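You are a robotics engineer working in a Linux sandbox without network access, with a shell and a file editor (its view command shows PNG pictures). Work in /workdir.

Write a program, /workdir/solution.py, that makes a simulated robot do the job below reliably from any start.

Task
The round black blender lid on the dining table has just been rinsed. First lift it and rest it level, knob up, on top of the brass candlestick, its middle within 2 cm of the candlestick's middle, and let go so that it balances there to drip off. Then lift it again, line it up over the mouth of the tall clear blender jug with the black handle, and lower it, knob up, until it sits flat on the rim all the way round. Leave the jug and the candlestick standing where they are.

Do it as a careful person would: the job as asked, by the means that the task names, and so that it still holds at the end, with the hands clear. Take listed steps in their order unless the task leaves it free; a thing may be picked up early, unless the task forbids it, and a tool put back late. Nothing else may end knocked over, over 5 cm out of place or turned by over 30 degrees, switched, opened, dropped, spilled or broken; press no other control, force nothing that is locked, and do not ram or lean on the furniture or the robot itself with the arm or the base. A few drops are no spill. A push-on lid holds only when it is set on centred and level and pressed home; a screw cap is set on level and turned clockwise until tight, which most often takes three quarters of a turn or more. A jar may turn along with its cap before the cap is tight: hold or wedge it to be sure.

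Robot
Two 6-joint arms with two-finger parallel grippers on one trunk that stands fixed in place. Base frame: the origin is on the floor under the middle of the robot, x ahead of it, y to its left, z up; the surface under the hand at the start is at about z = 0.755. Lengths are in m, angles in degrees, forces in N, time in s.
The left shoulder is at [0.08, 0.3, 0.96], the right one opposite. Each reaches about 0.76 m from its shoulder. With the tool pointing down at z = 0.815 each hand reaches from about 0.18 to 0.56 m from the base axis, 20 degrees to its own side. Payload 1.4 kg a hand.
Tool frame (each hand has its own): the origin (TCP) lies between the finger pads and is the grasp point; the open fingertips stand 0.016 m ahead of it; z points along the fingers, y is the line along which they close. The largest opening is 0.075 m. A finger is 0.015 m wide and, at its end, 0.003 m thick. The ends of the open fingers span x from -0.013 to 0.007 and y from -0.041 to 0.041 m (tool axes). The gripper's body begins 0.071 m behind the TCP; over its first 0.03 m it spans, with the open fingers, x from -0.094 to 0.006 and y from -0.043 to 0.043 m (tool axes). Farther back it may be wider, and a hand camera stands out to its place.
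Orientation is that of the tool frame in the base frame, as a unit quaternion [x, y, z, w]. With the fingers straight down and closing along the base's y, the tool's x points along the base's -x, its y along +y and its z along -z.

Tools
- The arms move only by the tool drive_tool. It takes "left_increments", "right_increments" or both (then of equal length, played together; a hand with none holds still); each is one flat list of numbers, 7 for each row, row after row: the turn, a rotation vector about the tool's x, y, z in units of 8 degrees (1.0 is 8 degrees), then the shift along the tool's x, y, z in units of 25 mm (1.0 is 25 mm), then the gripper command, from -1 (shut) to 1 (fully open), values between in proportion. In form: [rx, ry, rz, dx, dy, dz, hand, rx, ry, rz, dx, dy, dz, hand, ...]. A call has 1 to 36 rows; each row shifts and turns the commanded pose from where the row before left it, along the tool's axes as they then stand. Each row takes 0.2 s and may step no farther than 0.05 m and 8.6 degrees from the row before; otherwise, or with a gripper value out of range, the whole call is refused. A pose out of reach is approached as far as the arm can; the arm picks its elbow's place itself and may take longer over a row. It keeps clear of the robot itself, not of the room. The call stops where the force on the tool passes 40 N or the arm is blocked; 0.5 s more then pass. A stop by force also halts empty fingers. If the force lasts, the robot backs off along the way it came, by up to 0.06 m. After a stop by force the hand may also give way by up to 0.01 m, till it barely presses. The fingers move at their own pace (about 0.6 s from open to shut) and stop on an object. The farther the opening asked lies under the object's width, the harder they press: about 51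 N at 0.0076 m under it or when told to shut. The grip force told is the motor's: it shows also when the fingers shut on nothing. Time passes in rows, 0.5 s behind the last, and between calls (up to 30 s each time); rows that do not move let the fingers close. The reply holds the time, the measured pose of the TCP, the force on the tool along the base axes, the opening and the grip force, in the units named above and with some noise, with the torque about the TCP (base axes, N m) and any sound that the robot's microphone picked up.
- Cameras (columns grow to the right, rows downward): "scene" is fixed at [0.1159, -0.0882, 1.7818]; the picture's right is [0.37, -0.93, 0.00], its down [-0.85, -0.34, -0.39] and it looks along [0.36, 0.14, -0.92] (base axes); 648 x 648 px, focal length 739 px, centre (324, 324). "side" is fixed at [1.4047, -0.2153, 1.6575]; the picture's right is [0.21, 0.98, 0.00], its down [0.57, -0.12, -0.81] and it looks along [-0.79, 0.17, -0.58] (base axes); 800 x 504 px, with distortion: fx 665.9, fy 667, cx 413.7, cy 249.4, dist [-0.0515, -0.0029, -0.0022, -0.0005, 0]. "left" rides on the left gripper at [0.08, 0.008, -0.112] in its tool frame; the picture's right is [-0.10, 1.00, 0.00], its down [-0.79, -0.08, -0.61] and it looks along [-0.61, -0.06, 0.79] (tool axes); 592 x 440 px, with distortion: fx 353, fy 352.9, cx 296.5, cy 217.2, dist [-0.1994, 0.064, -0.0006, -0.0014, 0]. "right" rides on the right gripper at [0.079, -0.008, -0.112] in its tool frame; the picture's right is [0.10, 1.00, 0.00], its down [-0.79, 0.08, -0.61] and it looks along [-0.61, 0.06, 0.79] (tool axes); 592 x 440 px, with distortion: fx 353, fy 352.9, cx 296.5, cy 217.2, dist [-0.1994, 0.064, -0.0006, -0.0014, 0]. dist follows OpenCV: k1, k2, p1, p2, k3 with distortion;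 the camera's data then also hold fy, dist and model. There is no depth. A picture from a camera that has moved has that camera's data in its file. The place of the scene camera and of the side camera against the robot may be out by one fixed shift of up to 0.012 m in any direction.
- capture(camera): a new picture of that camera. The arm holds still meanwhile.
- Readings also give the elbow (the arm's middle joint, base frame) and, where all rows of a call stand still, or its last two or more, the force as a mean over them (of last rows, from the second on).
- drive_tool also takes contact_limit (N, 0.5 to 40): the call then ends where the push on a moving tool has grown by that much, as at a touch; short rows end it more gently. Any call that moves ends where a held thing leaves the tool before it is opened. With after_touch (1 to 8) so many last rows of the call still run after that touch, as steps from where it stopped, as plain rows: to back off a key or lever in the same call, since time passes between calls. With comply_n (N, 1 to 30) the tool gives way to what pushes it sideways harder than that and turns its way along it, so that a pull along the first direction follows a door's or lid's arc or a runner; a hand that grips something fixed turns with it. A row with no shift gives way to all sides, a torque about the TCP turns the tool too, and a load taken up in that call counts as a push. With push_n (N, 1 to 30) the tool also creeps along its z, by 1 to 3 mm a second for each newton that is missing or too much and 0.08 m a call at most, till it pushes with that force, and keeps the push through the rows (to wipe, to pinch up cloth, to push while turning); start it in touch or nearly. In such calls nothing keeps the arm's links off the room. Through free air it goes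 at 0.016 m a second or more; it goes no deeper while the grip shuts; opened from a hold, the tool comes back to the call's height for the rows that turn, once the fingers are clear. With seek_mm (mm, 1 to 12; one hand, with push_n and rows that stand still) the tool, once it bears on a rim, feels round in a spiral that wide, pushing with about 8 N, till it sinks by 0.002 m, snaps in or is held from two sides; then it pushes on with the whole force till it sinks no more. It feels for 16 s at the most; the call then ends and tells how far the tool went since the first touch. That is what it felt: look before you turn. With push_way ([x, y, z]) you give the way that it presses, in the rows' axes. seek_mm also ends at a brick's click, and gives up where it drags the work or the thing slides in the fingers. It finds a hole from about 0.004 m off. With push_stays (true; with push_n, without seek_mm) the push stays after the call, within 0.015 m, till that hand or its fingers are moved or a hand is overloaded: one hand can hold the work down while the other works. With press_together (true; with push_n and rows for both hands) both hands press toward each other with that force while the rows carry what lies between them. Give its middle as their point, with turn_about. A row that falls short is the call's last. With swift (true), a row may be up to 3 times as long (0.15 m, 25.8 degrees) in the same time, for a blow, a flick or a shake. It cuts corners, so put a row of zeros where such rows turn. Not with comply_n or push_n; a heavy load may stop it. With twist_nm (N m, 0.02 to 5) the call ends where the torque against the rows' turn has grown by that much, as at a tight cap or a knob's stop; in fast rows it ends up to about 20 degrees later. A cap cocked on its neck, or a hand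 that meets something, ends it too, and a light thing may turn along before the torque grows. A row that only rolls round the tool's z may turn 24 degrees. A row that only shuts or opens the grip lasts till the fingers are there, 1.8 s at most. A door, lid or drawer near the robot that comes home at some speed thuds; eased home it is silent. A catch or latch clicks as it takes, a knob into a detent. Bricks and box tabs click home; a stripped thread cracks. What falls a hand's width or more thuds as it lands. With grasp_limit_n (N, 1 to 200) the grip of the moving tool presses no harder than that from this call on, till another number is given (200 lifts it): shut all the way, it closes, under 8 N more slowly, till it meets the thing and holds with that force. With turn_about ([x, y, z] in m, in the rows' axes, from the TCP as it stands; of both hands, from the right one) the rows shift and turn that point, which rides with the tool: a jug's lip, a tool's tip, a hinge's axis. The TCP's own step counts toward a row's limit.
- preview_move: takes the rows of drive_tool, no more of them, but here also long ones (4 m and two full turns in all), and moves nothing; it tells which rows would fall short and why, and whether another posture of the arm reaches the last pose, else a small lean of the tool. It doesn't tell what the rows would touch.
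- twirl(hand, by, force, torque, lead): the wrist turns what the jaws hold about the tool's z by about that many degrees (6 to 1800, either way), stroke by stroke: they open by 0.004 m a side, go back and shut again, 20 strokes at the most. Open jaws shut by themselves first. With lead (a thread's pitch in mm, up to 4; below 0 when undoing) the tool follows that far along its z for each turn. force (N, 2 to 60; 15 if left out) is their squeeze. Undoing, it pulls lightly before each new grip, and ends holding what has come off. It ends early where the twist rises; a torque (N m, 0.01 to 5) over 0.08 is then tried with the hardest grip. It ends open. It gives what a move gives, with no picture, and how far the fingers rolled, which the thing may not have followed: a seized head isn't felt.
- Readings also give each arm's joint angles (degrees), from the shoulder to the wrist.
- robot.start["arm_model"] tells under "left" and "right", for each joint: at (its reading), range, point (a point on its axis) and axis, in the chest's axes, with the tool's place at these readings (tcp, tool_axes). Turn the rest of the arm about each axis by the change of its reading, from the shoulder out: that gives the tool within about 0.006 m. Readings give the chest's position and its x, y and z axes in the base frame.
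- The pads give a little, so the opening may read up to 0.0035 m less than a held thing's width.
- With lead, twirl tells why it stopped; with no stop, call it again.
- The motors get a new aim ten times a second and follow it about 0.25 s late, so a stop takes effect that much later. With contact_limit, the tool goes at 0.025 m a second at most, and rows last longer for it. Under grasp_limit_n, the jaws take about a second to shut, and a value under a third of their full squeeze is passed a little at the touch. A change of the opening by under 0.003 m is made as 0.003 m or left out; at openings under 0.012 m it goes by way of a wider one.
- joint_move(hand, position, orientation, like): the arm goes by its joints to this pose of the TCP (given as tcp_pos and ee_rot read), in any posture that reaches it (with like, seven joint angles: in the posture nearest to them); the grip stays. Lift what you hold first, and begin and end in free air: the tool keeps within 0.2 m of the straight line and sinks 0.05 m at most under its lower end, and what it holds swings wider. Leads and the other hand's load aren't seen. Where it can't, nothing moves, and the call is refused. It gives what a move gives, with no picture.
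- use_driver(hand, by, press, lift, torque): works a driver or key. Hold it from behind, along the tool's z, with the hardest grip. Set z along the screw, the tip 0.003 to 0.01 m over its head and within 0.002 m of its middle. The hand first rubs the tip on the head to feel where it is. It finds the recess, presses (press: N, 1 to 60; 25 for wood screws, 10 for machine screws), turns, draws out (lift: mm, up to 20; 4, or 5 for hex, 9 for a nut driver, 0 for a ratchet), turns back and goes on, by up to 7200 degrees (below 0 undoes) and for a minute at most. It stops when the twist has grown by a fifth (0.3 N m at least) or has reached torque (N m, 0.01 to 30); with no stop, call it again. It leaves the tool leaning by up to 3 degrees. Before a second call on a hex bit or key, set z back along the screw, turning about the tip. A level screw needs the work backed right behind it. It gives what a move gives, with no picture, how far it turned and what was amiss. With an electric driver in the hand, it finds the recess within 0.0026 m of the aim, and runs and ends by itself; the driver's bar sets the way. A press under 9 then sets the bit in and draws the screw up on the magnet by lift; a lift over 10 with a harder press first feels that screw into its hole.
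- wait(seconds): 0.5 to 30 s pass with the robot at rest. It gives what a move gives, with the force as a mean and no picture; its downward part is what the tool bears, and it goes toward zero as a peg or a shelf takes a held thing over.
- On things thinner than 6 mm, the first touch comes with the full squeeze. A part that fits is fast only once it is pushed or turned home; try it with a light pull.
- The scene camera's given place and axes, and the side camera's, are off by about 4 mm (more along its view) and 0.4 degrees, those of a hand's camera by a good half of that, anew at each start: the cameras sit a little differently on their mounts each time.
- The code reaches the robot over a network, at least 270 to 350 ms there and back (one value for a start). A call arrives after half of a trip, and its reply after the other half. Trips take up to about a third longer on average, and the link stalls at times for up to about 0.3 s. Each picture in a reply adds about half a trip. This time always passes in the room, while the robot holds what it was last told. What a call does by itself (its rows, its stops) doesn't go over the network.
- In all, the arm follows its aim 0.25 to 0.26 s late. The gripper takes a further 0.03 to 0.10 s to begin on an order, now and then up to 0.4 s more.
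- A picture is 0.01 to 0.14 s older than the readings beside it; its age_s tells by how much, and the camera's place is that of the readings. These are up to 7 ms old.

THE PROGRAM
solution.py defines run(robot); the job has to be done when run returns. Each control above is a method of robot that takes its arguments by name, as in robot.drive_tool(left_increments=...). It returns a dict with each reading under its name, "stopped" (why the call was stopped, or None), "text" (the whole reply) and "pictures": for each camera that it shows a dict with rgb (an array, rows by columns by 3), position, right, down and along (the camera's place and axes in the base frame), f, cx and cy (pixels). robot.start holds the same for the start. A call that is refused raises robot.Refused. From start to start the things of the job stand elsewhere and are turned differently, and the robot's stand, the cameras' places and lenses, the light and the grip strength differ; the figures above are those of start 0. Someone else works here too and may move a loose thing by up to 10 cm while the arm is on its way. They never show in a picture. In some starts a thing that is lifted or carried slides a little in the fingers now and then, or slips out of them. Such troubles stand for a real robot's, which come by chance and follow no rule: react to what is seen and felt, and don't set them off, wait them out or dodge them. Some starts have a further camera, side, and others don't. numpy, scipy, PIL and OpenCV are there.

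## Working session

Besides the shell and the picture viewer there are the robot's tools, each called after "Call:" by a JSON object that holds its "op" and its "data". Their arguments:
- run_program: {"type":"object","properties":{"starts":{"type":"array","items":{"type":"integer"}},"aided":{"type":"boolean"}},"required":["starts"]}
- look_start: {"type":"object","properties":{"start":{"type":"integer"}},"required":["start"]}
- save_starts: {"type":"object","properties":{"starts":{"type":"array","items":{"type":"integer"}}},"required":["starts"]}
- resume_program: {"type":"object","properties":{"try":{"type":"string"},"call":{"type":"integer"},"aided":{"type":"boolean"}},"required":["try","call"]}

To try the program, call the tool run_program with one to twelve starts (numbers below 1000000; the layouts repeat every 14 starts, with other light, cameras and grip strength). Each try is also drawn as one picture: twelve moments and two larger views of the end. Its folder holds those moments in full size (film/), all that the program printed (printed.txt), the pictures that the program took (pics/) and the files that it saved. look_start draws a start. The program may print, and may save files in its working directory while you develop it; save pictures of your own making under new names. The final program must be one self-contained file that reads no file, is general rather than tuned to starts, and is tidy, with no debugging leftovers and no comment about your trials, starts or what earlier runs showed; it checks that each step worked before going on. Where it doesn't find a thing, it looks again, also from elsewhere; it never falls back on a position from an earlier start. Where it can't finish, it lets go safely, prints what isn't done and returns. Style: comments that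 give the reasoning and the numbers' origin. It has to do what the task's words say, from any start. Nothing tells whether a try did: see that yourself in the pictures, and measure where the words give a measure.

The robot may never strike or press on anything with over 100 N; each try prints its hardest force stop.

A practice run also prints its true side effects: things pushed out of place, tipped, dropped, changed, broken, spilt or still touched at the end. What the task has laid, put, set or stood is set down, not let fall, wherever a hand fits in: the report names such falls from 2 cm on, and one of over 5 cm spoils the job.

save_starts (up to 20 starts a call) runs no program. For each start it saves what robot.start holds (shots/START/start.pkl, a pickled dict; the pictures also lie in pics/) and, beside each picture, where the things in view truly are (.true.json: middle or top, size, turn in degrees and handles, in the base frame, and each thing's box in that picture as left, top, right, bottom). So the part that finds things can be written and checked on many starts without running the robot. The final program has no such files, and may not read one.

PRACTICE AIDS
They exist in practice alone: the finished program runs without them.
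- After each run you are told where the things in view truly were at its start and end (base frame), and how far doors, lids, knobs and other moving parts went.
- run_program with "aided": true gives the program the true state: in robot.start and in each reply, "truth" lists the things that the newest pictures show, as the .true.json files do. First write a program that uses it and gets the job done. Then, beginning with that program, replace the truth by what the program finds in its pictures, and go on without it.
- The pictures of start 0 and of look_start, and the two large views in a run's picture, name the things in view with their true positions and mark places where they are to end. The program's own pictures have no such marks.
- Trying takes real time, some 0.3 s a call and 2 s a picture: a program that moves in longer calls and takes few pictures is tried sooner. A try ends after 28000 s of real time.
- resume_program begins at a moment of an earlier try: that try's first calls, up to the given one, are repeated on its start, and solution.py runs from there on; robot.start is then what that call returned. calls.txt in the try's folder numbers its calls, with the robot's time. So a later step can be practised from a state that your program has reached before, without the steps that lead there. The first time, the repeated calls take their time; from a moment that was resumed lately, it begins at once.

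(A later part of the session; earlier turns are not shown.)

```bash
cd /workdir && cat src/aided_task.py data.py t12.py
```

```text
def run(robot):
    R=Logged(robot)
    try: Job(R).run()
    except GiveUp as e: print('GIVEUP',e)
    finally: R.dump()
class Job:
    def __init__(s,R):
        s.R=R; s.arms={h:Arm(R,h) for h in ('left','right')}
    def cap(s,c,tag): s.R.tag=tag; s.R.capture(camera=c); s.R.tag=''
    def lid(s): c=np.array(s.R.truth['blender lid']['centre']); return c-0.0195*UP
    def stick(s): c=np.array(s.R.truth['brass candlestick']['centre']); c[2]=0.84; return c
    def jug(s):
        J=s.R.truth['blender jug']; c=np.array(J['centre'])-0.027*heading(J['yaw']); c[2]=0.96; return c
    def posts(s,lid):
        j=s.jug(); h=j+0.098*heading(s.R.truth['blender jug']['yaw'])
        P=[(*j[:2],0.068,0.96),(*h[:2],0.025,0.94),(*s.stick()[:2],0.036,0.84)]
        if lid: P.append((*s.lid()[:2],0.074,s.lid()[2]+0.039))
        return np.array(P)
    def other(s,a): return s.arms['left' if a.hand=='right' else 'right']
    def travel(s,a,pos,rot,loaded=False,lid=True):
        o=s.other(a); path=find_route(a,pos,rot,s.posts(lid and not loaded),o.balls(o.q),loaded)
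        if path is None: raise GiveUp('no route')
        st=a.follow(path); s.rep(a,'travel',pos,rot); return st
    def step(s,a,pos,rot,touching=False,tag='step'):
        path=a.path([(pos,rot)],0.012)
        if path is None: raise GiveUp('no reach')
        st=a.follow(path,touching); s.rep(a,tag,pos,rot); return st
    def rep(s,a,tag,pos,rot):
        s.R.say(tag,a.hand,'err',((a.pos-pos)*1000).round(1),np.degrees(turn_vector(a.rot@rot.T)).round(1),'lid',s.lid().round(3),s.R.truth['blender lid']['tilt'],'w',a.width)
    def rest(s,a):
        p=np.array([0.27,0.45*np.sign(a.shoulder[1]),0.98]); s.travel(a,p,tool_axes(a.bearing(p),30))
    def tilt(s,a,pts):
        for t in range(38,80,2):
            if all(a.solve(p+0.012*heading(a.bearing(p)),tool_axes(a.bearing(p),t)) is not None for p in pts): return t
        raise GiveUp('tilt')
    def grasp(s,a,t):
        L=s.lid(); y=a.bearing(L); th=np.radians(t)
        return L+(0.039-0.014+0.016*np.cos(th)+0.005*np.sin(th))*UP-0.006*heading(y),tool_axes(y,t),heading(y)
    def pick(s,a,t):
        for k in range(4):
            G,rot,fw=s.grasp(a,t)
            s.travel(a,G-0.09*fw+(0.03+0.09*np.tan(np.radians(max(0,55-t))))*UP,rot); s.cap(a.hand,'pre')
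            if np.linalg.norm(s.grasp(a,t)[0]-G)>0.008: s.cap('scene','moved'); continue
            s.step(a,G+0.03*UP,rot); s.cap(a.hand,'over')
            if np.linalg.norm(s.grasp(a,t)[0]-G)>0.008: s.step(a,G+0.07*UP-0.03*fw,rot); s.cap('scene','moved'); continue
            s.step(a,G+0.010*UP,rot); s.cap(a.hand,'near')
            s.step(a,G,rot,True); s.cap(a.hand,'down')
            a.set_grip(0.6,0.4,0.2,-1,-1); s.cap(a.hand,'closed')
            s.step(a,a.pos+0.03*UP,a.rot,tag='lift'); s.cap(a.hand,'lifted')
            if a.width>0.03: return True
            a.set_grip(1,1); s.R.say('LOST')
        return False
    def place(s,a,t,T,name):
        y=a.bearing(T()); rot=turn(UP*np.radians(y-a.bearing(a.pos)))@a.rot; fw=heading(y)
        off=turn(UP*np.radians(y-a.bearing(a.pos)))@(a.pos-s.lid())
        st=s.travel(a,T()+0.03*UP+off,rot,True)
        if a.width<0.03 or st: s.R.say('LOST'); s.cap('scene','lost'); s.cap(a.hand,'lost'); a.set_grip(1,1); return False
        w=s.other(a); mine=np.vstack([a.balls(a.q),LID_BALLS+[*a.pos,0]])
        aim=T().copy()
        if name=='stick': aim[2]=0.895; V=viewpoints(w,aim,(0.30,0.34,0.38),(45,35),a,s.posts(False),mine)
        else: aim[2]=0.93; V=viewpoints(w,aim,(0.36,0.40,0.44),(38,46,30),a,s.posts(False),mine)
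        for pos,wr in V[:6]:
            path=find_route(w,pos,wr,s.posts(False),mine)
            if path: break
        else: raise GiveUp('no viewpoint %d'%len(V))
        w.follow(path); s.rep(w,'post %d'%len(V),pos,wr); s.R.say('post',pos,np.degrees(w.q).round())
        for c in (w.hand,'scene',a.hand): s.cap(c,name+' hover')
        for dz in (0.015,0.006):
            s.step(a,a.pos+T()+dz*UP-s.lid(),rot,tag='lower')
            if a.width<0.03: s.R.say('LOST'); s.cap('scene','lost'); a.set_grip(1,1); return False
        for c in (w.hand,'scene',a.hand): s.cap(c,name+' low')
        seat=0.012 if name=='jug' else 0
        s.step(a,a.pos+T()-(seat+0.003)*UP-s.lid(),rot,True,'seat')
        s.cap(w.hand,name+' seated')
        a.set_grip(0.2,0.4,0.6,0.8,1,1); s.rep(a,'open',a.pos,a.rot)
        s.step(a,a.pos+0.025*UP-0.005*fw,rot,tag='leave'); s.step(a,a.pos+0.015*UP-0.10*fw,rot,tag='leave')
        for c in (w.hand,'scene',a.hand): s.cap(c,name+' left')
        return True
    def run(s):
        for a in s.arms.values(): s.rest(a)
        s.cap('scene','survey')
        for name,T,a,top in (('stick',s.stick,s.arms['right'],0.075),('jug',s.jug,s.arms['left'],0.075)):
            for k in range(3):
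                t=s.tilt(a,[s.lid()+0.05*UP,T()+top*UP]); s.R.say('tilt',t)
                ok=s.pick(a,t) and s.place(a,t,T,name)
                s.rest(s.other(a)); s.rest(a); s.cap('scene','after '+name)
                if ok: break
                print('lost',name,s.R.truth['blender lid'])
                if s.R.truth['blender lid']['tilt']>10 or s.lid()[2]<0.7: return
from vis import *
RUNS=['006_start0','007_start1','007_start2','006_start3','006_start4']+['007_start%d'%i for i in range(5,14)]
class FakeRobot:
    def __init__(s,start): s.start=start
def arms_of(run):
    L=pickle.load(open(f'/workdir/runs/{run}/log.pkl','rb'))
    return {h:Arm(FakeRobot(L[0][1]),h) for h in ('left','right')},L
FHULL=np.array([(-5,37.5,15.5),(6,37.5,15.5),(6,40,15.5),(11,68,-52),(11,37.5,-52),(-20,37.5,1),(-60,37.5,-62),(-20,66,-45)])/1000
RAILS=np.array(list(itertools.product((-.094,.006),(-.06,.06),(-.10,-.065))))
def mounts(arms,st):
    M={}
    for h,a in arms.items():
        a.read(st); p=st['pictures'][h]; cam=Camera(p,[.002]*3+[.25]*3)
        v=View(p['rgb'],cam); f=Thing(FINGERS,a.pos,[1e-7]*6,a.rot); adjust([(v,f)],(6,4,3,2,1.5,1,1))
        M[h]=(a.rot.T@(cam.pos-a.pos),a.rot.T@cam.rot)
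    return M
def hand_view(p,a,M,other=None):
    cam=Camera(p,[.008]*3+[4]*3); cam.pos,cam.rot=cam.guess=a.pos+a.rot@M[0],a.rot@M[1]
    H=[(FHULL+[0,(a.width-.075)/2,0])*[1,s,1] for s in(-1,1)]+[RAILS]
    return View(p['rgb'],cam,hulls=[a.pos+h@a.rot.T for h in H],**({} if other is None else {'blockers':other}))
def holder(t,known):
    return None
def lean_of(up):
    ax=np.cross(UP,up); return turn(ax/max(np.linalg.norm(ax),1e-9)*np.arccos(np.clip(up[2],-1,1)))
def lid_hull(th,grow=0):
    a=np.radians(np.arange(0,360,15))
    P=np.vstack([np.c_[(r+grow)*np.cos(a),(r+grow)*np.sin(a),np.full(len(a),z)] for r,z in((.06,-grow),(.072,.012),(.072,.024),(.024,.039))])
    return th.pos+P@th.rot.T
from data import *
import sys
rng=np.random.default_rng(1)
name=sys.argv[1]; SH={'stick':STICK,'jug':JUG}[name]; E=[]; ims=[]
def handle(view,jug):
    line=np.array([(.08,.183),(.09,.183),(.1,.182),(.109,.176),(.113,.165),(.113,.15),(.113,.13),(.113,.11),(.11,.09),(.1,.08)])
    sc=[]
    for yaw in range(0,360,4):
        P=jug.pos+line[:,:1]*heading(yaw)+line[:,1:]*UP
        P=P[:,None]+np.array([-.016,-.003,.003,.016])[:,None]*heading(yaw+90)
        red=sample(view.rgb,view.camera.pixels(P))[...,0]
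        sc.append(np.mean(np.log(red[:,[0,3]].min(1)+10)-np.log(red[:,1:3].min(1)+10)))
    sc=np.array(sc); k=sc.argmax(); far=np.abs((np.arange(90)-k+45)%90-45)>4
    return 4*k,sc[k],sc[far].max()
for run in RUNS:
    arms,L=arms_of(run); M=mounts(arms,L[0][1]); wn,hn=('left','right') if name=='stick' else ('right','left')
    P=logpics(run); w,h=arms[wn],arms[hn]
    t,c,p,r=[x for x in P if x[0]=='capture survey'][0]
    scene=Camera(p,(.008,.008,.01,.4,.4,.4)); sv=View(p['rgb'],scene); TH={}
    for n,sh in {'lid':LID,'stick':STICK,'jug':JUG}.items():
        TH[n]=match(sv,[Thing(sh,true_foot(r['known'],NAMES[n]),STANDING)],.03)[0][1]
    adjust([(sv,t) for t in TH.values()])
    if name=='jug': y,a,b=handle(sv,TH['jug']); print('handle',(y-r['known']['blender jug']['yaw']+180)%360-180,'%.2f %.2f'%(a,b),'cam',scene.drift()[:3]*1000,'off',[((TH[n].pos-true_foot(r['known'],NAMES[n]))*1000)[:2].round(1).tolist() for n in TH],np.array([sv.support(t) for t in TH.values()]))
    cam=None
    for stage in('hover','low','left'):
        pw=[x for x in P if x[0]=='capture %s %s'%(name,stage) and x[1]==wn][-1]; ps=[x for x in P if x[0]=='capture %s %s'%(name,stage) and x[1]=='scene'][-1]
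        r=ps[3]; t0=time.time()
        for a in arms.values(): a.read(r['state'])
        tl=true_foot(r['known'],NAMES['lid']); tt=true_foot(r['known'],NAMES[name])
        T=Thing(SH,TH[name].pos,(.001,.001,.0002,.02,.02,.01))
        v=hand_view(pw[2],w,M[wn])
        s0,seen=match(v,around(v,SH,T.pos,np.eye(3),(-.03,-.015,0,.015,.03),(-6,-3,0,3,6),(-2,2)),.08,8)[0]
        R=lean_of(seen.rot[:,2]).T
        # yaw: keep the camera's place, turn it so that the target lies in its surveyed direction
        a,b=R@(seen.pos-v.camera.pos),T.pos-v.camera.pos
        R=turn(UP*(np.arctan2(b[1],b[0])-np.arctan2(a[1],a[0])))@R
        cam=v.camera; cam.pos,cam.rot=T.pos+R@(cam.pos-seen.pos),R@cam.rot; v.hulls=[T.pos+(x-seen.pos)@R.T for x in v.hulls]
        exp=T.pos+tl-tt+rng.normal(0,.008 if stage=='hover' else .002,3)
        vs=View(ps[2]['rgb'],scene,h.balls(h.q)*[1,1,1,float(sys.argv[3])]).held()
        Fs=match(vs,[Thing(LID,exp,STANDING)],.04 if stage=='hover' else .012); s2,top=Fs[0]
        s3,Ld=match(v,around(v,LID,top.pos,np.eye(3),(-.006,0,.006),(-4,0,4),(-4,0,4)),.03 if stage=='hover' else .012)[0]
        alone=(Ld.pos-T.pos-(tl-tt))*1000
        # move along the watcher's ray to meet the scene camera's ray
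        ray=Ld.pos-cam.pos; down=top.pos-scene.pos
        k=np.linalg.lstsq(np.c_[ray,-down],top.pos-Ld.pos,rcond=None)[0]; miss=np.linalg.norm(Ld.pos+k[0]*ray-top.pos-k[1]*down)
        Ld=Thing(LID,Ld.pos+k[0]*ray,LOOSE,Ld.rot)
        v2=View(v.rgb,cam,hulls=[*v.hulls,lid_hull(Ld)])
        adjust([(v2,T),(v,Ld),(vs,Ld)],(2,2,1.5,1,1,.8,.8))
        e=(Ld.pos-T.pos-(tl-tt))*1000; ray=unit(ray*[1,1,0]); f=lambda e:np.array([e@ray,e@np.cross(UP,ray),e[2]]); E.append(f(e))
        print('%-3s %-6s tgt %.2f>%.2f top %.2f>%.2f lid %.2f>%.2f'%(run[9:],stage,s0,v2.support(T),s2,vs.support(Ld),s3,v.support(Ld)),'err',f(e).round(1),'alone',f(alone).round(1),'miss %.1f'%(miss*1000),'tilt %.1f'%Ld.tilt(),r['known'][NAMES['lid']]['tilt'],'cam',(cam.drift()[:3]*1000).round(),'%.1fs'%(time.time()-t0))
        if stage=='hover':
            im=draw(v,[T,Ld],256,flip=True); cv2.putText(im,'%s %s'%(run[9:],stage),(3,14),0,.45,(255,255,0),1); ims+=[im,draw(vs,[Ld],256)]
E=np.array(E); print(np.median(E,0),E.std(0))
save('m%s.png'%sys.argv[2],grid(ims,8))
```

```bash
cd /workdir && cat common.py vis.py t9.py t10.py t8.py; ls runs runs/007_start1; cat runs/007_start1/lines.txt | head -70; cat o0.txt o1.txt
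```

```text
import pickle,json,numpy as np,cv2
def load(s):
    d=pickle.load(open(f'/workdir/shots/{s}/start.pkl','rb'))
    T={}
    for c in d['pictures']:
        for o in json.load(open(f'/workdir/shots/{s}/pics/000_{c}.true.json'))['things']:
            T.setdefault(o['name'],dict(o)).setdefault('boxes',{})[c]=o.get('box')
    return d,T
def grid(ims,n):
    h=max(i.shape[0] for i in ims); w=max(i.shape[1] for i in ims)
    ims=[np.pad(i,((0,h-i.shape[0]),(0,w-i.shape[1]),(0,0))) for i in ims]
    while len(ims)%n: ims.append(ims[0]*0)
    return np.vstack([np.hstack(ims[i:i+n]) for i in range(0,len(ims),n)])
def save(n,im): cv2.imwrite('/workdir/'+n,np.ascontiguousarray(im[...,::-1]))
def crop(im,box,size=400,pad=8):
    l,t,r,b=box; c=np.array([(l+r)/2,(t+b)/2]); h=max(r-l,b-t)/2+pad
    s=size/(2*h); M=np.array([[s,0,size/2-s*c[0]],[0,s,size/2-s*c[1]]])
    return cv2.warpAffine(im,M,(size,size),flags=cv2.INTER_CUBIC)
def logpics(run):
    L=pickle.load(open(f'/workdir/runs/{run}/log.pkl','rb'))
    return [(t,c,p,r) for t,r in L for c,p in r['pictures'].items()]
def proj(p,X):
    R=np.array([p['right'],p['down'],p['along']]); Y=(np.asarray(X)-p['position'])@R.T
    x=Y[...,0]/Y[...,2];y=Y[...,1]/Y[...,2]
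    if 'dist' in p:
        k1,k2,p1,p2,k3=p['dist'];r2=x*x+y*y;g=1+k1*r2+k2*r2*r2+k3*r2**3
        x,y=x*g+2*p1*x*y+p2*(r2+2*x*x),y*g+p1*(r2+2*y*y)+2*p2*x*y
    return np.stack([p['f']*x+p['cx'],p.get('fy',p['f'])*y+p['cy']],-1)
def rect(p,c,w,h,ppm,gamma=1):
    c=np.array(c,float);d=c-p['position'];u=np.cross(d,[0,0,1]);u/=np.linalg.norm(u)
    a,b=np.meshgrid(np.arange(-w*ppm/2,w*ppm/2)/ppm,-np.arange(-h*ppm/2,h*ppm/2)/ppm)
    uv=proj(p,c+a[...,None]*u+b[...,None]*np.array([0,0,1.])).astype(np.float32)
    im=cv2.remap(p['rgb'],uv[...,0],uv[...,1],cv2.INTER_CUBIC)
    return (255*(im/255.)**gamma).astype(np.uint8)
import os
src=''.join(open('/workdir/src/'+f).read() for f in ('a_head.py','b_vision.py','c_arm.py','d_plan.py'))
exec(compile(src,'joined','exec'))
from common import load,grid,save,crop,logpics,proj,rect
import pickle,glob,copy,time
np.set_printoptions(precision=2,suppress=True,linewidth=200)
def true_foot(K,name):
    o=K[name]; c=np.array(o['centre'],float)
    if name=='blender jug': c-=0.024*heading(o['yaw']); c[2]=0.755
    elif name=='brass candlestick': c[2]=0.755
    else:
        c[2]-=0.0195
        if abs(c[2]-0.755)<0.0012: c[2]=0.755
    return c
NAMES={'lid':'blender lid','stick':'brass candlestick','jug':'blender jug'}
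def draw(view,things,size=320,gamma=.6,flip=False):
    A=[view.outline(t) for t in things]; at=np.vstack([a[1] for a in A])
    if len(at)==0: return np.zeros((size,size,3),np.uint8)
    lo,hi=at.min(0),at.max(0); c=(lo+hi)/2; h=(hi-lo).max()/2+10; s=size/2/h*(-1 if flip else 1)
    M=np.array([[s,0,size/2-s*c[0]],[0,s,size/2-s*c[1]]])
    im=cv2.warpAffine((255*(view.rgb/255)**gamma).astype(np.uint8),M,(size,size),flags=cv2.INTER_CUBIC)
    for _,at,n in A:
        if not len(at): continue
        o,g=view.edges(at,n,1.0); q=g*np.exp(-.5*(o/.9)**2)
        for u,k in zip(at,q): cv2.circle(im,tuple(((M[:,:2]@u+M[:,2])*16).astype(int)),14,(0,255,0) if k>.4 else (255,0,0),-1,cv2.LINE_AA,4)
    return im
from data import *
import sys
rng=np.random.default_rng(1)
ims=[]; name=sys.argv[1]; SH={'stick':STICK,'jug':JUG}[name]; E=[]
for run in RUNS:
    arms,L=arms_of(run); M=mounts(arms,L[0][1]); w='left' if name=='stick' else 'right'
    for t,c,p,r in logpics(run):
        tag=t[8:]
        if c!=w or not tag.startswith(name): continue
        a=arms[c]; a.read(r['state']); t0=time.time()
        tl=true_foot(r['known'],NAMES['lid']); tt=true_foot(r['known'],NAMES[name])
        v=hand_view(p,a,M[c])
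        if 'hover' in tag:
            F=match(v,around(v,SH,tt+rng.normal(0,1,3)*[.01,.01,0],np.eye(3),(-.03,-.015,0,.015,.03),(-4,0,4)),.06); s1,T=F[0]; alt=np.array([f[0] for f in F[1:]])
            le=lean_of(T.rot[:,2])
            F=match(v,around(v,LID,T.pos+le@(tl-tt+rng.normal(0,.008,3)),le,(-.024,-.012,0,.012,.024),(-4,0,4)),.035)
        else:
            le=lean_of(T.rot[:,2])
            F=match(v,around(v,LID,T.pos+le@(tl-tt+rng.normal(0,.002,3)),le,(-.008,0,.008),(-3,0,3)),.015)
        s2,Ld=F[0]
        v2=View(v.rgb,v.camera,hulls=[*v.hulls,lid_hull(Ld)]).held(); adjust([(v2,T)],(1.5,1,1,.8,.8)); s1=v2.support(T)
        le=lean_of(T.rot[:,2]); d=le.T@(Ld.pos-T.pos); e=(d-(tl-tt))*1000
        ray=tt-v.camera.pos; ray[2]=0; ray=unit(ray); e=np.array([e@ray,e@np.cross(UP,ray),e[2]]); E.append(e)
        print('%-3s %-12s tgt %.2f lid %.2f'%(run[9:],tag,s1,s2),'err(depth,side,z)',e.round(1),'tilt',np.degrees(le.T@Ld.rot[:,2])[:2].round(1),r['known'][NAMES['lid']]['tilt'],'lean',np.degrees(T.rot[:2,2]).round(1),alt,'%.1fs'%(time.time()-t0))
        if tag.split()[1] in('hover','seated'):
            im=draw(v,[T,Ld],256,flip=True); cv2.putText(im,'%s %s'%(run[9:],tag),(3,14),0,.45,(255,255,0),1); ims.append(im)
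E=np.array(E); print(np.median(E,0),E.std(0))
save('m%s.png'%sys.argv[2],grid(ims,7))
from data import *
ims=[]
for run in RUNS:
    arms,L=arms_of(run)
    for t,c,p,r in logpics(run):
        tag=t[8:]
        if c!='scene' or 'hover' not in tag: continue
        name=tag.split()[0]; K=r['known']
        for a in arms.values(): a.read(r['state'])
        h,w=(arms['right'],arms['left']) if name=='stick' else (arms['left'],arms['right'])
        j=true_foot(K,NAMES['jug']); s=true_foot(K,NAMES['stick']); hd=j+.098*heading(K['blender jug']['yaw'])
        posts=np.array([(*j[:2],.068,.96),(*hd[:2],.025,.94),(*s[:2],.036,.84)])
        mine=np.vstack([h.balls(h.q),LID_BALLS+[*h.pos,0]])
        aim=(s if name=='stick' else j).copy(); aim[2]=.895 if name=='stick' else .93
        ray=unit(np.array([0,0,0.016])-CAMERA); ok={}
        for dist,tilt,sw in itertools.product((.30,.34,.38,.42) if name=='stick' else (.36,.40,.44),(25,35,45),range(-110,111,10)):
            yaw=w.bearing(aim)+sw; rot=tool_axes(yaw,tilt); pos=aim-rot@(dist*ray+CAMERA)
            q=w.solve(pos,rot,w.zero)
            if q is None or gaps(w,q,posts,mine,False).min()<MARGIN: continue
            ok.setdefault(tilt,set()).add(int(round((yaw-h.bearing(aim)+180)%360-180)))
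        print(run[9:],name,'holder bearing %.0f'%h.bearing(aim),{k:(min(v),max(v),len(v)) for k,v in ok.items()})
        lid=true_foot(K,NAMES['lid']); u=proj(p,lid); im=crop(p['rgb'],(u[0]-100,u[1]-100,u[0]+100,u[1]+100),256)
        cv2.putText(im,'%s %s'%(run[9:],tag),(3,14),0,.45,(255,255,0),1); ims.append((name,im))
save('m0.png',grid([i for n,i in sorted(ims,key=lambda e:e[0])],7))
from data import *
import sys
ims=[]
for run in RUNS[int(sys.argv[1]):int(sys.argv[2])]:
    arms,L=arms_of(run); M=mounts(arms,L[0][1]); last=None
    for t,c,p,r in logpics(run):
        if c not in arms or t=='start': continue
        a=arms[c]; a.read(r['state']); t0=time.time(); tag=t[8:]
        tr=true_foot(r['known'],NAMES['lid'])
        if np.linalg.norm(tr-a.pos)>.17: continue
        v=hand_view(p,a,M[c])
        if tag=='pre' or tag=='lost': G=around(v,LID,tr,np.eye(3),(-.024,-.012,0,.012,.024),(-4,0,4)); reach=.05
        elif tag in('over','near','down','closed') or 'left' in tag: G=around(v,LID,*last,(-.008,0,.008),(-3,0,3)); reach=.02
        else: G=around(v,LID,a.pos+a.rot@inh[0],a.rot@inh[1],(-.008,0,.008),(-3,0,3)); reach=.02
        F=match(v,G,reach); s,th=F[0]; last=th.pos,th.rot; inh=a.rot.T@(th.pos-a.pos),a.rot.T@th.rot
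        up=th.rot[:,2]; side=a.rot[:,1]; fw=unit(np.cross(side,up)); d=a.pos-th.pos
        print('%-3s %-12s %-5s %.2f'%(run[9:],tag,c,s),'err',((th.pos-tr)*1000).round(1),'ax',np.degrees(up[:2]).round(1),'T',r['known'][NAMES['lid']]['tilt'],'| tcp in lid',(np.array([d@fw,d@np.cross(up,fw),d@up])*1000).round(1),'tilt %.1f roll %.1f'%(np.degrees(np.arctan2(a.rot[:,2]@fw,-a.rot[:,2]@up)),np.degrees(side@up)),'w',a.width)
        if s<.47:
            im=draw(v,[th],300,flip=True); cv2.putText(im,'%s %s %.2f'%(run[9:],tag,s),(3,14),0,.45,(255,255,0),1); ims.append(im)
if ims: save('m%s.png'%sys.argv[3],grid(ims,6))
runs:
002_start3
003_start3
004_start3
005_start0
005_start1
005_start2
005_start4
005_start5
005_start6
006_start0
006_start3
006_start4
007_start1
007_start10
007_start11
007_start12
007_start13
007_start2
007_start5
007_start6
007_start7
007_start8
007_start9

runs/007_start1:
calls.txt
film
film.png
lines.txt
log.pkl
pics
printed.txt
solution.py
1 3s travel left err [-1.4 -1.7 -0.9] [ 0.3  0.  -0.1] lid [ 0.459 -0.171  0.755] 0 w 0.075
2 6s travel right err [ 0.2 -0.2 -1.1] [-0.1 -0.  -0. ] lid [ 0.459 -0.171  0.755] 0 w 0.075
3 6s tilt 42
4 9s travel right err [-2.3 -0.6 -2.8] [ 0.1  0.8 -0.2] lid [ 0.459 -0.179  0.756] 0 w 0.075
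7 12s travel right err [2.3 1.4 2.1] [-0.4 -0.7  0.3] lid [ 0.46  -0.233  0.755] 0 w 0.075
9 15s step right err [ 0.  -1.5  0.7] [ 0.2  0.  -0.1] lid [ 0.46  -0.233  0.755] 0 w 0.075
11 16s step right err [-1.1 -0.4  0.1] [0.1 0.2 0.1] lid [ 0.46  -0.233  0.755] 0 w 0.075
13 18s step right err [-0.4 -0.2 -0.1] [0.1 0.3 0.1] lid [ 0.46  -0.233  0.755] 0 w 0.075
17 23s lift right err [-2.2 -0.7 -4.3] [-0.1  0.9 -0. ] lid [ 0.457 -0.234  0.78 ] 1 w 0.0504
19 28s travel right err [-3.5 -2.7  2.8] [ 0.1 -0.2  0.1] lid [0.373 0.236 0.868] 2 w 0.0504
20 34s post 8 left err [0.6 1.8 0.2] [-0.3  0.1  0.4] lid [0.374 0.237 0.868] 2 w 0.075
20 34s post [0.3048 0.3718 0.9398] [ -36.   -0.  118.   70.   45. -101.]
24 36s lower right err [ -2.7  -4.6 -12.9] [-1.6  1.2 -0.1] lid [0.375 0.227 0.842] 4 w 0.0504
25 38s lower right err [-0.4 -1.  -0.2] [-0.3 -0.1  0.1] lid [0.38  0.234 0.846] 2 w 0.0504
29 40s seat right err [1.4 3.  2.9] [ 0.7 -0.4  0.4] lid [0.381 0.236 0.84 ] 1 w 0.0504
31 43s open right err [0. 0. 0.] [0. 0. 0.] lid [0.381 0.236 0.84 ] 0 w 0.075
32 45s leave right err [ 2.5  4.  -0.2] [ 0.3 -0.4  0.1] lid [0.381 0.236 0.84 ] 0 w 0.075
33 47s leave right err [-0.6 -2.  -3.1] [-0.2  0.4 -0.1] lid [0.381 0.236 0.84 ] 0 w 0.075
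37 54s travel left err [ 1.6  0.  -0.1] [-0.  -0.3 -0.5] lid [0.381 0.236 0.84 ] 0 w 0.075
38 60s travel right err [ 2.3 -1.2  2.5] [-0.6 -0.3  0.1] lid [0.381 0.236 0.84 ] 0 w 0.075
39 60s tilt 38
40 63s travel left err [ 0.9 -0.2 -0.4] [-0.   0.4  0.2] lid [0.381 0.236 0.84 ] 0 w 0.075
42 66s step left err [-2.1 -1.   0. ] [ 0.2  0.1 -0.2] lid [0.381 0.236 0.84 ] 0 w 0.075
44 68s step left err [0.4 0.3 0.3] [ 0.  -0.3  0.1] lid [0.381 0.236 0.84 ] 0 w 0.075
46 69s step left err [0.4 0.9 0.3] [-0.   0.3  0.1] lid [0.381 0.236 0.84 ] 0 w 0.075
50 74s lift left err [-3.2  1.3 -2.2] [-0.1  1.   0.1] lid [0.378 0.238 0.866] 1 w 0.0506
52 78s travel left err [-0.7  1.6  0.8] [-0.  -0.2  0.2] lid [0.512 0.127 0.991] 1 w 0.0506
53 84s post 49 right err [ 0.4 -2.8  3.3] [-0.1 -0.1 -0.7] lid [0.512 0.127 0.992] 1 w 0.075
53 84s post [ 0.4201 -0.0556  1.0141] [ 29.  14.  85.  48.  70. -28.]
57 86s lower left err [-0.8  0.1 -3. ] [0.3 0.7 0.2] lid [0.51  0.128 0.97 ] 2 w 0.0506
58 87s lower left err [ 0.7 -0.5  0.4] [-0.1  0.1 -0.2] lid [0.513 0.128 0.966] 1 w 0.0506
62 90s seat left err [ 0.7 -0.2  1.9] [-0.3 -0.8  0.2] lid [0.513 0.129 0.948] 0 w 0.0506
64 93s open left err [0. 0. 0.] [0. 0. 0.] lid [0.513 0.129 0.948] 0 w 0.0748
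65 95s leave left err [ 5.4 -1.5  2.4] [-0.5 -1.4  0. ] lid [0.513 0.129 0.948] 0 w 0.0748
66 98s leave left err [0.3 0.2 2.1] [-0.1 -0.6 -0. ] lid [0.513 0.129 0.948] 0 w 0.0748
70 104s travel right err [-0.3  0.4 -0.1] [0.3 0.3 0.5] lid [0.513 0.129 0.948] 0 w 0.075
71 107s travel left err [-1.5 -3.1  0. ] [ 0.2  0.5 -0.2] lid [0.513 0.129 0.948] 0 w 0.0748
0   hover  tgt 0.64>0.69 top 0.43>0.09 lid 0.44>0.22 err [16.7  1.6 -3.6] alone [-5.5 -0.1  3.4] miss 17.2 tilt 2.9 2 cam [-8.  5. -1.] 2.9s
0   low    tgt 0.60>0.70 top 0.37>0.39 lid 0.43>0.41 err [-1.4  0.4  1. ] alone [-5.2  0.3  2.2] miss 0.9 tilt 2.7 2 cam [-8.  5. -4.] 2.5s
0   left   tgt 0.54>0.68 top 0.49>0.52 lid 0.45>0.44 err [-1.2  0.5  2.7] alone [-4.6  0.7  4.5] miss 0.5 tilt 1.8 0 cam [-9.  5. -4.] 2.5s
1   hover  tgt 0.61>0.66 top 0.47>0.47 lid 0.53>0.52 err [-1.7 -0.2  0.7] alone [-2.3 -0.5  1. ] miss 0.6 tilt 1.6 2 cam [-6. 10.  2.] 2.7s
1   low    tgt 0.56>0.69 top 0.48>0.49 lid 0.48>0.48 err [-1.7  0.5  0.5] alone [-2.9  0.7  0.6] miss 0.1 tilt 2.5 2 cam [-6. 10. -0.] 2.6s
1   left   tgt 0.52>0.67 top 0.47>0.48 lid 0.54>0.54 err [-2.2  1.2  0.3] alone [-5.2  1.3  2.2] miss 0.4 tilt 0.6 0 cam [-5. 10. -2.] 2.2s
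2   hover  tgt 0.59>0.57 top 0.69>0.70 lid 0.53>0.52 err [-0.7 -0.8  0.7] alone [-5.1 -0.2  2.4] miss 0.1 tilt 1.5 2 cam [-5.  4.  5.] 2.6s
2   low    tgt 0.48>0.58 top 0.68>0.67 lid 0.44>0.43 err [-0.1 -0.8  0.3] alone [-4.1  0.   1.7] miss 1.0 tilt 2.7 3 cam [-7.  6. -0.] 2.2s
2   left   tgt 0.49>0.60 top 0.57>0.57 lid 0.50>0.46 err [0.1 0.3 1. ] alone [-5.1  1.   3.5] miss 0.6 tilt 0.5 0 cam [-6.  6.  1.] 2.5s
3   hover  tgt 0.62>0.61 top 0.50>0.50 lid 0.46>0.46 err [-2.6  1.2  2.3] alone [-5.2  1.1  3.2] miss 1.1 tilt 1.5 1 cam [-12.  13.   3.] 2.4s
3   low    tgt 0.55>0.66 top 0.49>0.51 lid 0.45>0.43 err [-2.4  0.1  1.9] alone [-4.5  0.2  1.7] miss 1.2 tilt 2.5 2 cam [-12.  13.  -2.] 1.7s
3   left   tgt 0.53>0.66 top 0.57>0.57 lid 0.46>0.45 err [-1.9  0.8  2. ] alone [-4.6  1.   2.9] miss 0.4 tilt 0.3 0 cam [-12.  13.   1.] 3.0s
4   hover  tgt 0.61>0.65 top 0.46>0.46 lid 0.46>0.46 err [-1.3  0.   1.9] alone [-4.5  0.1  3.3] miss 0.4 tilt 1.7 2 cam [-13.  15.   7.] 2.5s
4   low    tgt 0.54>0.66 top 0.45>0.44 lid 0.42>0.41 err [-1.3  0.2  0.8] alone [-2.6 -0.2  0.7] miss 0.9 tilt 2.8 2 cam [-15.  16.   1.] 2.2s
4   left   tgt 0.51>0.66 top 0.47>0.49 lid 0.47>0.46 err [-1.4  0.2  1.4] alone [-4.   0.5  3.3] miss 0.4 tilt 0.8 0 cam [-15.  17.   2.] 2.7s
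5   hover  tgt 0.61>0.61 top 0.57>0.57 lid 0.45>0.43 err [-1.5  0.1  2.3] alone [-4.3 -0.3  3.1] miss 1.4 tilt 1.7 1 cam [-7.  8.  4.] 2.8s
5   low    tgt 0.52>0.64 top 0.53>0.52 lid 0.40>0.40 err [-1.5  0.4  1.3] alone [-2.8  0.3  1.1] miss 1.6 tilt 3.1 2 cam [-8.  9.  1.] 2.5s
5   left   tgt 0.53>0.66 top 0.55>0.54 lid 0.45>0.43 err [-1.1  0.5  2. ] alone [-5.   0.7  3.5] miss 1.0 tilt 0.8 0 cam [-6.  9.  2.] 2.3s
6   hover  tgt 0.57>0.60 top 0.57>0.48 lid 0.46>0.45 err [-1.5  0.7  2.4] alone [-2.4  1.2  2.2] miss 0.3 tilt 1.7 2 cam [-4.  5.  2.] 2.4s
6   low    tgt 0.49>0.62 top 0.51>0.52 lid 0.48>0.47 err [-2.2  0.1  2.2] alone [-2.6 -0.1  2.2] miss 1.1 tilt 2.5 2 cam [-5.  5. -2.] 2.3s
6   left   tgt 0.50>0.62 top 0.56>0.58 lid 0.44>0.44 err [-1.5  0.8  2.6] alone [-4.   0.9  4. ] miss 0.8 tilt 1.3 0 cam [-4.  4. -2.] 2.4s
7   hover  tgt 0.62>0.61 top 0.48>0.48 lid 0.51>0.51 err [-1.7  0.   1.1] alone [-4.1 -0.6  1.9] miss 2.9 tilt 2.3 2 cam [ 0. -2.  1.] 2.3s
7   low    tgt 0.48>0.60 top 0.48>0.50 lid 0.49>0.49 err [-1.4  0.1  0.6] alone [-3.3 -0.1  1.4] miss 2.3 tilt 3.4 3 cam [-0. -1. -1.] 1.6s
7   left   tgt 0.50>0.63 top 0.59>0.58 lid 0.53>0.53 err [-0.1  0.9  0.6] alone [-2.8  0.7  2.3] miss 1.3 tilt 0.6 0 cam [ 0. -1. -1.] 2.3s
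8   hover  tgt 0.68>0.69 top 0.47>0.45 lid 0.52>0.52 err [-4.  -0.3  1.2] alone [-5.6 -0.5  1.8] miss 1.7 tilt 1.4 1 cam [-4.  9. -1.] 2.1s
8   low    tgt 0.57>0.70 top 0.43>0.44 lid 0.50>0.50 err [-3.3 -0.1  1.2] alone [-4.9 -0.3  1.4] miss 1.8 tilt 1.7 2 cam [-5. 10. -4.] 2.1s
8   left   tgt 0.57>0.70 top 0.55>0.55 lid 0.56>0.55 err [-1.1  0.1  0.6] alone [-4.2  0.6  1.8] miss 0.9 tilt 0.3 0 cam [-5.  8. -3.] 1.6s
9   hover  tgt 0.68>0.66 top 0.46>0.49 lid 0.50>0.48 err [ 0.2 -0.5  0.8] alone [-3.5  0.1  2.1] miss 0.9 tilt 1.4 2 cam [ 5. -1.  5.] 1.7s
9   low    tgt 0.55>0.65 top 0.51>0.49 lid 0.49>0.47 err [-0.1 -0.6 -0.6] alone [-5.4  0.3  2.8] miss 0.5 tilt 2.2 2 cam [ 4. -2. -1.] 1.7s
9   left   tgt 0.53>0.64 top 0.61>0.61 lid 0.55>0.53 err [-0.8  0.3  0.2] alone [-5.9  1.2  3.4] miss 1.0 tilt 0.5 0 cam [ 5. -2.  1.] 2.0s
10  hover  tgt 0.60>0.59 top 0.50>0.51 lid 0.42>0.39 err [-0.8 -0.1  1.3] alone [-6.5  0.3  3.2] miss 0.0 tilt 1.2 1 cam [-5.  6.  7.] 1.6s
10  low    tgt 0.51>0.61 top 0.53>0.54 lid 0.42>0.39 err [-1.3 -0.2  0.5] alone [-6.3  0.3  3.1] miss 0.3 tilt 3.1 2 cam [-5.  7.  1.] 2.3s
10  left   tgt 0.50>0.64 top 0.59>0.62 lid 0.49>0.48 err [-1.4  0.8  1.8] alone [-5.1  1.2  4.1] miss 0.4 tilt 0.6 0 cam [-5.  7.  3.] 1.5s
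11  hover  tgt 0.53>0.56 top 0.56>0.54 lid 0.45>0.45 err [ 0.6 -0.4 -0.7] alone [-1.1  0.2 -0.1] miss 0.4 tilt 0.5 1 cam [-1.  3.  4.] 2.5s
11  low    tgt 0.46>0.56 top 0.55>0.55 lid 0.43>0.41 err [ 1.6  0.5 -0.6] alone [ 1.7  0.5 -1.2] miss 0.6 tilt 2.6 2 cam [-2.  4. -0.] 2.3s
11  left   tgt 0.45>0.58 top 0.49>0.51 lid 0.49>0.49 err [-0.4  0.7  0.5] alone [-1.3  1.   1.6] miss 0.2 tilt 0.1 0 cam [-1.  5.  2.] 2.1s
12  hover  tgt 0.66>0.64 top 0.50>0.55 lid 0.45>0.49 err [-2.5 -0.3  1.8] alone [-4.9  0.5  3.4] miss 1.0 tilt 2.0 2 cam [-3.  4.  4.] 2.9s
12  low    tgt 0.55>0.65 top 0.55>0.52 lid 0.46>0.46 err [-2.2 -0.3  1.1] alone [-3.8 -0.4  0.9] miss 1.2 tilt 2.9 3 cam [-2.  5.  1.] 2.3s
12  left   tgt 0.54>0.65 top 0.46>0.53 lid 0.47>0.48 err [-2.7  0.8  1.8] alone [-5.1  1.5  4. ] miss 1.0 tilt 1.2 0 cam [-2.  5.  3.] 2.6s
13  hover  tgt 0.54>0.58 top 0.27>0.18 lid 0.22>0.22 err [ 6.6 26.1 -6.4] alone [-0.1 27.5 -4.9] miss 31.5 tilt 7.2 2 cam [ 4. -2. -0.] 1.7s
13  low    tgt 0.49>0.57 top 0.33>0.34 lid 0.43>0.42 err [-0.7 -0.1  1. ] alone [-3.7  0.5  2.3] miss 0.7 tilt 2.8 2 cam [ 5. -3. -4.] 1.8s
13  left   tgt 0.48>0.60 top 0.50>0.51 lid 0.46>0.44 err [-1.9  0.7  1.8] alone [-5.6  0.9  3.7] miss 0.1 tilt 0.9 0 cam [ 6. -3. -3.] 2.5s
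[-1.36  0.19  1.05] [3.15 3.98 1.58]
handle 2.0 0.44 0.08 cam [ 1.37  0.41 -4.09] off [[-17.8, 9.0], [-16.6, 7.6], [-18.3, 8.0]] [0.57 0.64 0.6 ]
0   hover  tgt 0.48>0.47 top 0.52>0.50 lid 0.44>0.44 err [-0.5 -0.5 -1.7] alone [-2.5  1.3 -1.5] miss 5.0 tilt 3.0 3 cam [-4.  0. -1.] 2.7s
0   low    tgt 0.48>0.52 top 0.50>0.30 lid 0.54>0.54 err [-3.6  3.1  1.8] alone [-4.4  2.7  2.5] miss 5.0 tilt 3.5 4 cam [-5. -1.  3.] 2.5s
0   left   tgt 0.50>0.57 top 0.56>0.62 lid 0.60>0.55 err [-2.4  0.4  4.4] alone [-6.   0.5  3.6] miss 3.7 tilt 0.6 0 cam [-3. -2.  8.] 2.4s
handle -2.0 0.57 0.08 cam [  2.29  -0.12 -10.75] off [[-6.4, 1.8], [-3.4, 3.7], [-5.3, 1.9]] [0.61 0.71 0.62]
1   hover  tgt 0.51>0.50 top 0.54>0.55 lid 0.52>0.52 err [ 1.5 -1.1 -0.3] alone [-1.  -1.5 -0.6] miss 0.8 tilt 1.6 1 cam [3. 5. 3.] 1.8s
1   low    tgt 0.47>0.50 top 0.51>0.55 lid 0.55>0.54 err [0.9 0.  2.1] alone [-4.5  0.4  5.6] miss 1.1 tilt 2.3 1 cam [3. 5. 8.] 2.4s
1   left   tgt 0.51>0.58 top 0.49>0.52 lid 0.63>0.60 err [0.7 0.5 2.6] alone [-4.6  1.6  4.2] miss 3.9 tilt 0.3 0 cam [2. 4. 7.] 2.4s
handle 0.0 0.48 0.08 cam [ 1.32  0.84 -7.5 ] off [[-15.2, -0.2], [-15.0, -2.7], [-16.3, -2.7]] [0.64 0.64 0.52]
2   hover  tgt 0.48>0.48 top 0.68>0.63 lid 0.48>0.48 err [-0.8  1.1  0.2] alone [-0.4  0.2  0.1] miss 0.4 tilt 1.8 1 cam [-4. -5.  2.] 2.3s
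2   low    tgt 0.43>0.47 top 0.66>0.67 lid 0.51>0.50 err [-1.5  1.2  1.2] alone [-4.   0.4  1.7] miss 0.2 tilt 2.3 2 cam [-4. -5.  2.] 1.5s
2   left   tgt 0.48>0.54 top 0.65>0.66 lid 0.58>0.57 err [-2.9  0.6  3.2] alone [-3.5  1.1  2.7] miss 0.0 tilt 0.4 0 cam [-4. -3.  7.] 2.0s
handle 3.0 0.29 0.06 cam [ 0.26 -0.53 -6.21] off [[-18.1, 3.4], [-16.3, 5.4], [-17.6, 4.3]] [0.59 0.71 0.56]
3   hover  tgt 0.53>0.53 top 0.64>0.33 lid 0.54>0.54 err [-0.9  3.1  0. ] alone [-1.8  3.3 -0.1] miss 5.5 tilt 1.2 2 cam [-3.  0.  2.] 1.9s
3   low    tgt 0.51>0.55 top 0.63>0.29 lid 0.51>0.51 err [-1.7  3.9  1.6] alone [-3.1  3.9  0.6] miss 5.3 tilt 2.7 3 cam [-3.  0.  4.] 2.0s
3   left   tgt 0.56>0.64 top 0.50>0.48 lid 0.65>0.64 err [-0.7  2.9  3.3] alone [-2.7  3.2  2.6] miss 5.1 tilt 0.8 0 cam [-2.  3. 10.] 2.8s
handle -4.0 0.49 0.09 cam [ 1.63 -0.4  -4.72] off [[-15.3, 10.8], [-13.7, 10.5], [-15.7, 9.3]] [0.61 0.67 0.53]
4   hover  tgt 0.51>0.51 top 0.70>0.63 lid 0.54>0.50 err [ 0.4 -0.8 -0.5] alone [ 1.3 -0.4 -1.2] miss 1.6 tilt 1.5 1 cam [-2.  6. -1.] 2.7s
4   low    tgt 0.51>0.49 top 0.70>0.59 lid 0.46>0.42 err [-0.7  1.1 -1.4] alone [ 8.7  4.  -3.4] miss 5.7 tilt 3.1 1 cam [-4. -0.  2.] 2.6s
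4   left   tgt 0.53>0.60 top 0.50>0.56 lid 0.61>0.59 err [-0.   2.4  3.2] alone [-1.7  2.5  2.9] miss 4.4 tilt 0.5 0 cam [-1.  5.  7.] 2.3s
handle -1.0 0.59 0.07 cam [ 2.58 -1.09 -3.19] off [[-9.2, 5.2], [-6.1, 4.9], [-8.2, 5.2]] [0.66 0.67 0.57]
5   hover  tgt 0.50>0.50 top 0.70>0.52 lid 0.49>0.48 err [-1.2 -1.2 -2.5] alone [13.8  0.8 -4.9] miss 5.4 tilt 4.0 3 cam [-2. -3. -6.] 2.7s
5   low    tgt 0.48>0.50 top 0.69>0.51 lid 0.45>0.44 err [-2.2  0.5 -1.4] alone [12.4  3.3 -6.1] miss 6.8 tilt 5.0 3 cam [-5. -5. -2.] 2.7s
5   left   tgt 0.51>0.58 top 0.51>0.60 lid 0.61>0.56 err [-0.9  0.6  3.7] alone [-7.2  0.3  3.5] miss 3.3 tilt 0.1 0 cam [-2. -1.  6.] 2.2s
handle 0.0 0.84 0.09 cam [  1.56  -0.05 -10.42] off [[-10.7, -6.7], [-13.3, -3.8], [-14.5, -3.0]] [0.5  0.64 0.58]
6   hover  tgt 0.52>0.50 top 0.56>0.62 lid 0.53>0.53 err [-0.1 -0.6 -0.2] alone [-2.3  0.3 -0.6] miss 5.3 tilt 4.6 4 cam [-3. -0.  6.] 2.0s
6   low    tgt 0.49>0.56 top 0.62>0.42 lid 0.47>0.50 err [-2.1  2.8  0.9] alone [ 1.4  3.  -0.6] miss 6.9 tilt 4.7 5 cam [-7. -5.  3.] 2.5s
6   left   tgt 0.52>0.59 top 0.49>0.52 lid 0.62>0.61 err [-1.2 -0.7  2.2] alone [-2.7 -0.6  2.5] miss 3.2 tilt 0.6 0 cam [-4. -1.  9.] 1.7s
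handle -1.0 0.86 0.09 cam [ 0.46 -0.28  0.04] off [[-4.6, -3.0], [-2.8, -4.3], [-4.7, -5.8]] [0.69 0.64 0.57]
7   hover  tgt 0.45>0.44 top 0.55>0.41 lid 0.69>0.70 err [ 0.7 -0.3 -0.5] alone [ 0.7  0.4 -0.6] miss 2.7 tilt 1.1 1 cam [ -3. -14.  -3.] 1.7s
7   low    tgt 0.43>0.44 top 0.54>0.53 lid 0.53>0.52 err [-2.   0.1  5. ] alone [-3.2  1.7  5.6] miss 2.9 tilt 3.0 0 cam [ -3. -14.  13.] 2.4s
7   left   tgt 0.48>0.55 top 0.56>0.62 lid 0.60>0.58 err [-1.2  0.   5.4] alone [-6.1  1.1  9.5] miss 2.0 tilt 0.7 0 cam [ -3. -14.   8.] 2.1s
handle -5.0 0.37 0.11 cam [ 1.13 -0.24  1.51] off [[-11.5, 3.3], [-10.4, 3.8], [-10.3, 4.5]] [0.58 0.64 0.52]
8   hover  tgt 0.54>0.54 top 0.51>0.49 lid 0.48>0.50 err [-0.5  1.3 -1. ] alone [ 6.6  2.8 -2.1] miss 4.7 tilt 4.3 4 cam [-0.  5.  1.] 2.4s
8   low    tgt 0.53>0.54 top 0.47>0.46 lid 0.50>0.47 err [-1.2  0.9 -2.8] alone [ 6.9  1.4 -5.4] miss 4.7 tilt 5.5 4 cam [-3. -1. -1.] 2.1s
8   left   tgt 0.54>0.60 top 0.50>0.36 lid 0.61>0.59 err [-0.   1.8  2.1] alone [-3.8  2.   2.4] miss 3.7 tilt 0.7 0 cam [-1.  4.  6.] 2.1s
handle 0.0 0.66 0.07 cam [  0.25   0.27 -13.22] off [[7.2, 5.4], [9.3, 1.7], [8.5, -1.4]] [0.58 0.58 0.52]
9   hover  tgt 0.45>0.44 top 0.58>0.63 lid 0.76>0.74 err [-0.7  2.6 -0.4] alone [5.2 2.4 0.2] miss 0.9 tilt 1.3 1 cam [ -5. -12. -24.] 2.4s
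9   low    tgt 0.46>0.41 top 0.64>0.59 lid 0.53>0.47 err [-8.2 -0.   8.6] alone [-1.5 -1.1  6.2] miss 1.9 tilt 2.3 1 cam [ -7. -14.   6.] 2.6s
9   left   tgt 0.49>0.52 top 0.66>0.67 lid 0.61>0.61 err [-4.9  1.   4.9] alone [-10.1   1.1   3.8] miss 0.6 tilt 0.3 0 cam [-3. -9.  1.] 2.4s
handle -2.0 0.57 0.12 cam [ 0.65 -0.95  0.15] off [[-2.9, 6.0], [-0.0, 4.8], [-2.8, 2.5]] [0.69 0.71 0.58]
10  hover  tgt 0.53>0.53 top 0.60>0.59 lid 0.58>0.61 err [ 1.  -1.8 -0.3] alone [ 0.3  0.1 -2.3] miss 3.0 tilt 2.1 2 cam [ 1.  1. -1.] 2.9s
10  low    tgt 0.49>0.53 top 0.64>0.65 lid 0.53>0.53 err [ 1.  -1.4  1.7] alone [-0.7 -0.6  1.4] miss 1.3 tilt 2.1 2 cam [ 0. -1.  2.] 1.5s
10  left   tgt 0.54>0.58 top 0.53>0.62 lid 0.63>0.60 err [0.3 1.  4.1] alone [-5.   1.2  2.5] miss 3.2 tilt 0.2 0 cam [ 1. -1.  8.] 2.6s
handle -1.0 0.44 0.12 cam [  1.     0.88 -19.3 ] off [[2.3, 3.7], [3.7, 1.4], [1.6, 1.4]] [0.66 0.61 0.5 ]
11  hover  tgt 0.53>0.53 top 0.63>0.56 lid 0.66>0.64 err [-3.1  0.1 -0.7] alone [-2.9  0.5 -0.8] miss 1.8 tilt 0.8 1 cam [2. 5. 1.] 2.1s
11  low    tgt 0.47>0.52 top 0.64>0.58 lid 0.53>0.53 err [-4.3  0.5  2.2] alone [-1.5  1.1  1.6] miss 1.7 tilt 1.4 1 cam [1. 3. 5.] 2.1s
11  left   tgt 0.55>0.59 top 0.55>0.66 lid 0.64>0.63 err [-2.8  1.   2.9] alone [-3.6  0.9  1.9] miss 0.9 tilt 0.6 0 cam [1. 3. 4.] 2.0s
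handle 1.0 1.27 0.07 cam [-0.33 -0.59  4.8 ] off [[-4.6, -1.6], [-5.2, 3.0], [-3.9, 4.0]] [0.48 0.63 0.6 ]
12  hover  tgt 0.51>0.51 top 0.34>0.42 lid 0.61>0.62 err [ 0.7 -0.  -0.5] alone [ 8.9  0.7 -0.8] miss 4.1 tilt 2.9 3 cam [-0. -0. -2.] 2.9s
12  low    tgt 0.47>0.51 top 0.39>0.37 lid 0.54>0.54 err [ 0.   0.5 -1.5] alone [-2.6  1.4 -1.5] miss 4.4 tilt 4.1 3 cam [ 0.  0. -1.] 2.0s
12  left   tgt 0.52>0.57 top 0.38>0.48 lid 0.66>0.63 err [-1.1  0.9  4. ] alone [-7.6  1.   2.4] miss 1.5 tilt 0.9 0 cam [ 0.  1. 11.] 2.4s
handle -1.0 0.66 0.09 cam [ 0.77 -0.65 -5.02] off [[8.1, 4.9], [7.4, 5.1], [5.6, 4.9]] [0.46 0.65 0.58]
13  hover  tgt 0.53>0.51 top 0.55>0.48 lid 0.67>0.66 err [-2.3 -0.8 -0.2] alone [-0.1 -1.3 -0.5] miss 1.1 tilt 4.5 4 cam [4. 8. 2.] 2.7s
13  low    tgt 0.50>0.52 top 0.55>0.51 lid 0.55>0.54 err [-3.2 -0.3 -0.7] alone [-0.2 -0.8 -1.3] miss 1.4 tilt 4.2 4 cam [3. 7. 0.] 1.9s
13  left   tgt 0.54>0.58 top 0.49>0.44 lid 0.57>0.56 err [-3.3  0.3  1.5] alone [-2.1  0.5 -0.4] miss 3.9 tilt 2.1 0 cam [3. 6. 8.] 2.2s
[-0.99  0.53  1.35] [1.86 1.31 2.43]
```

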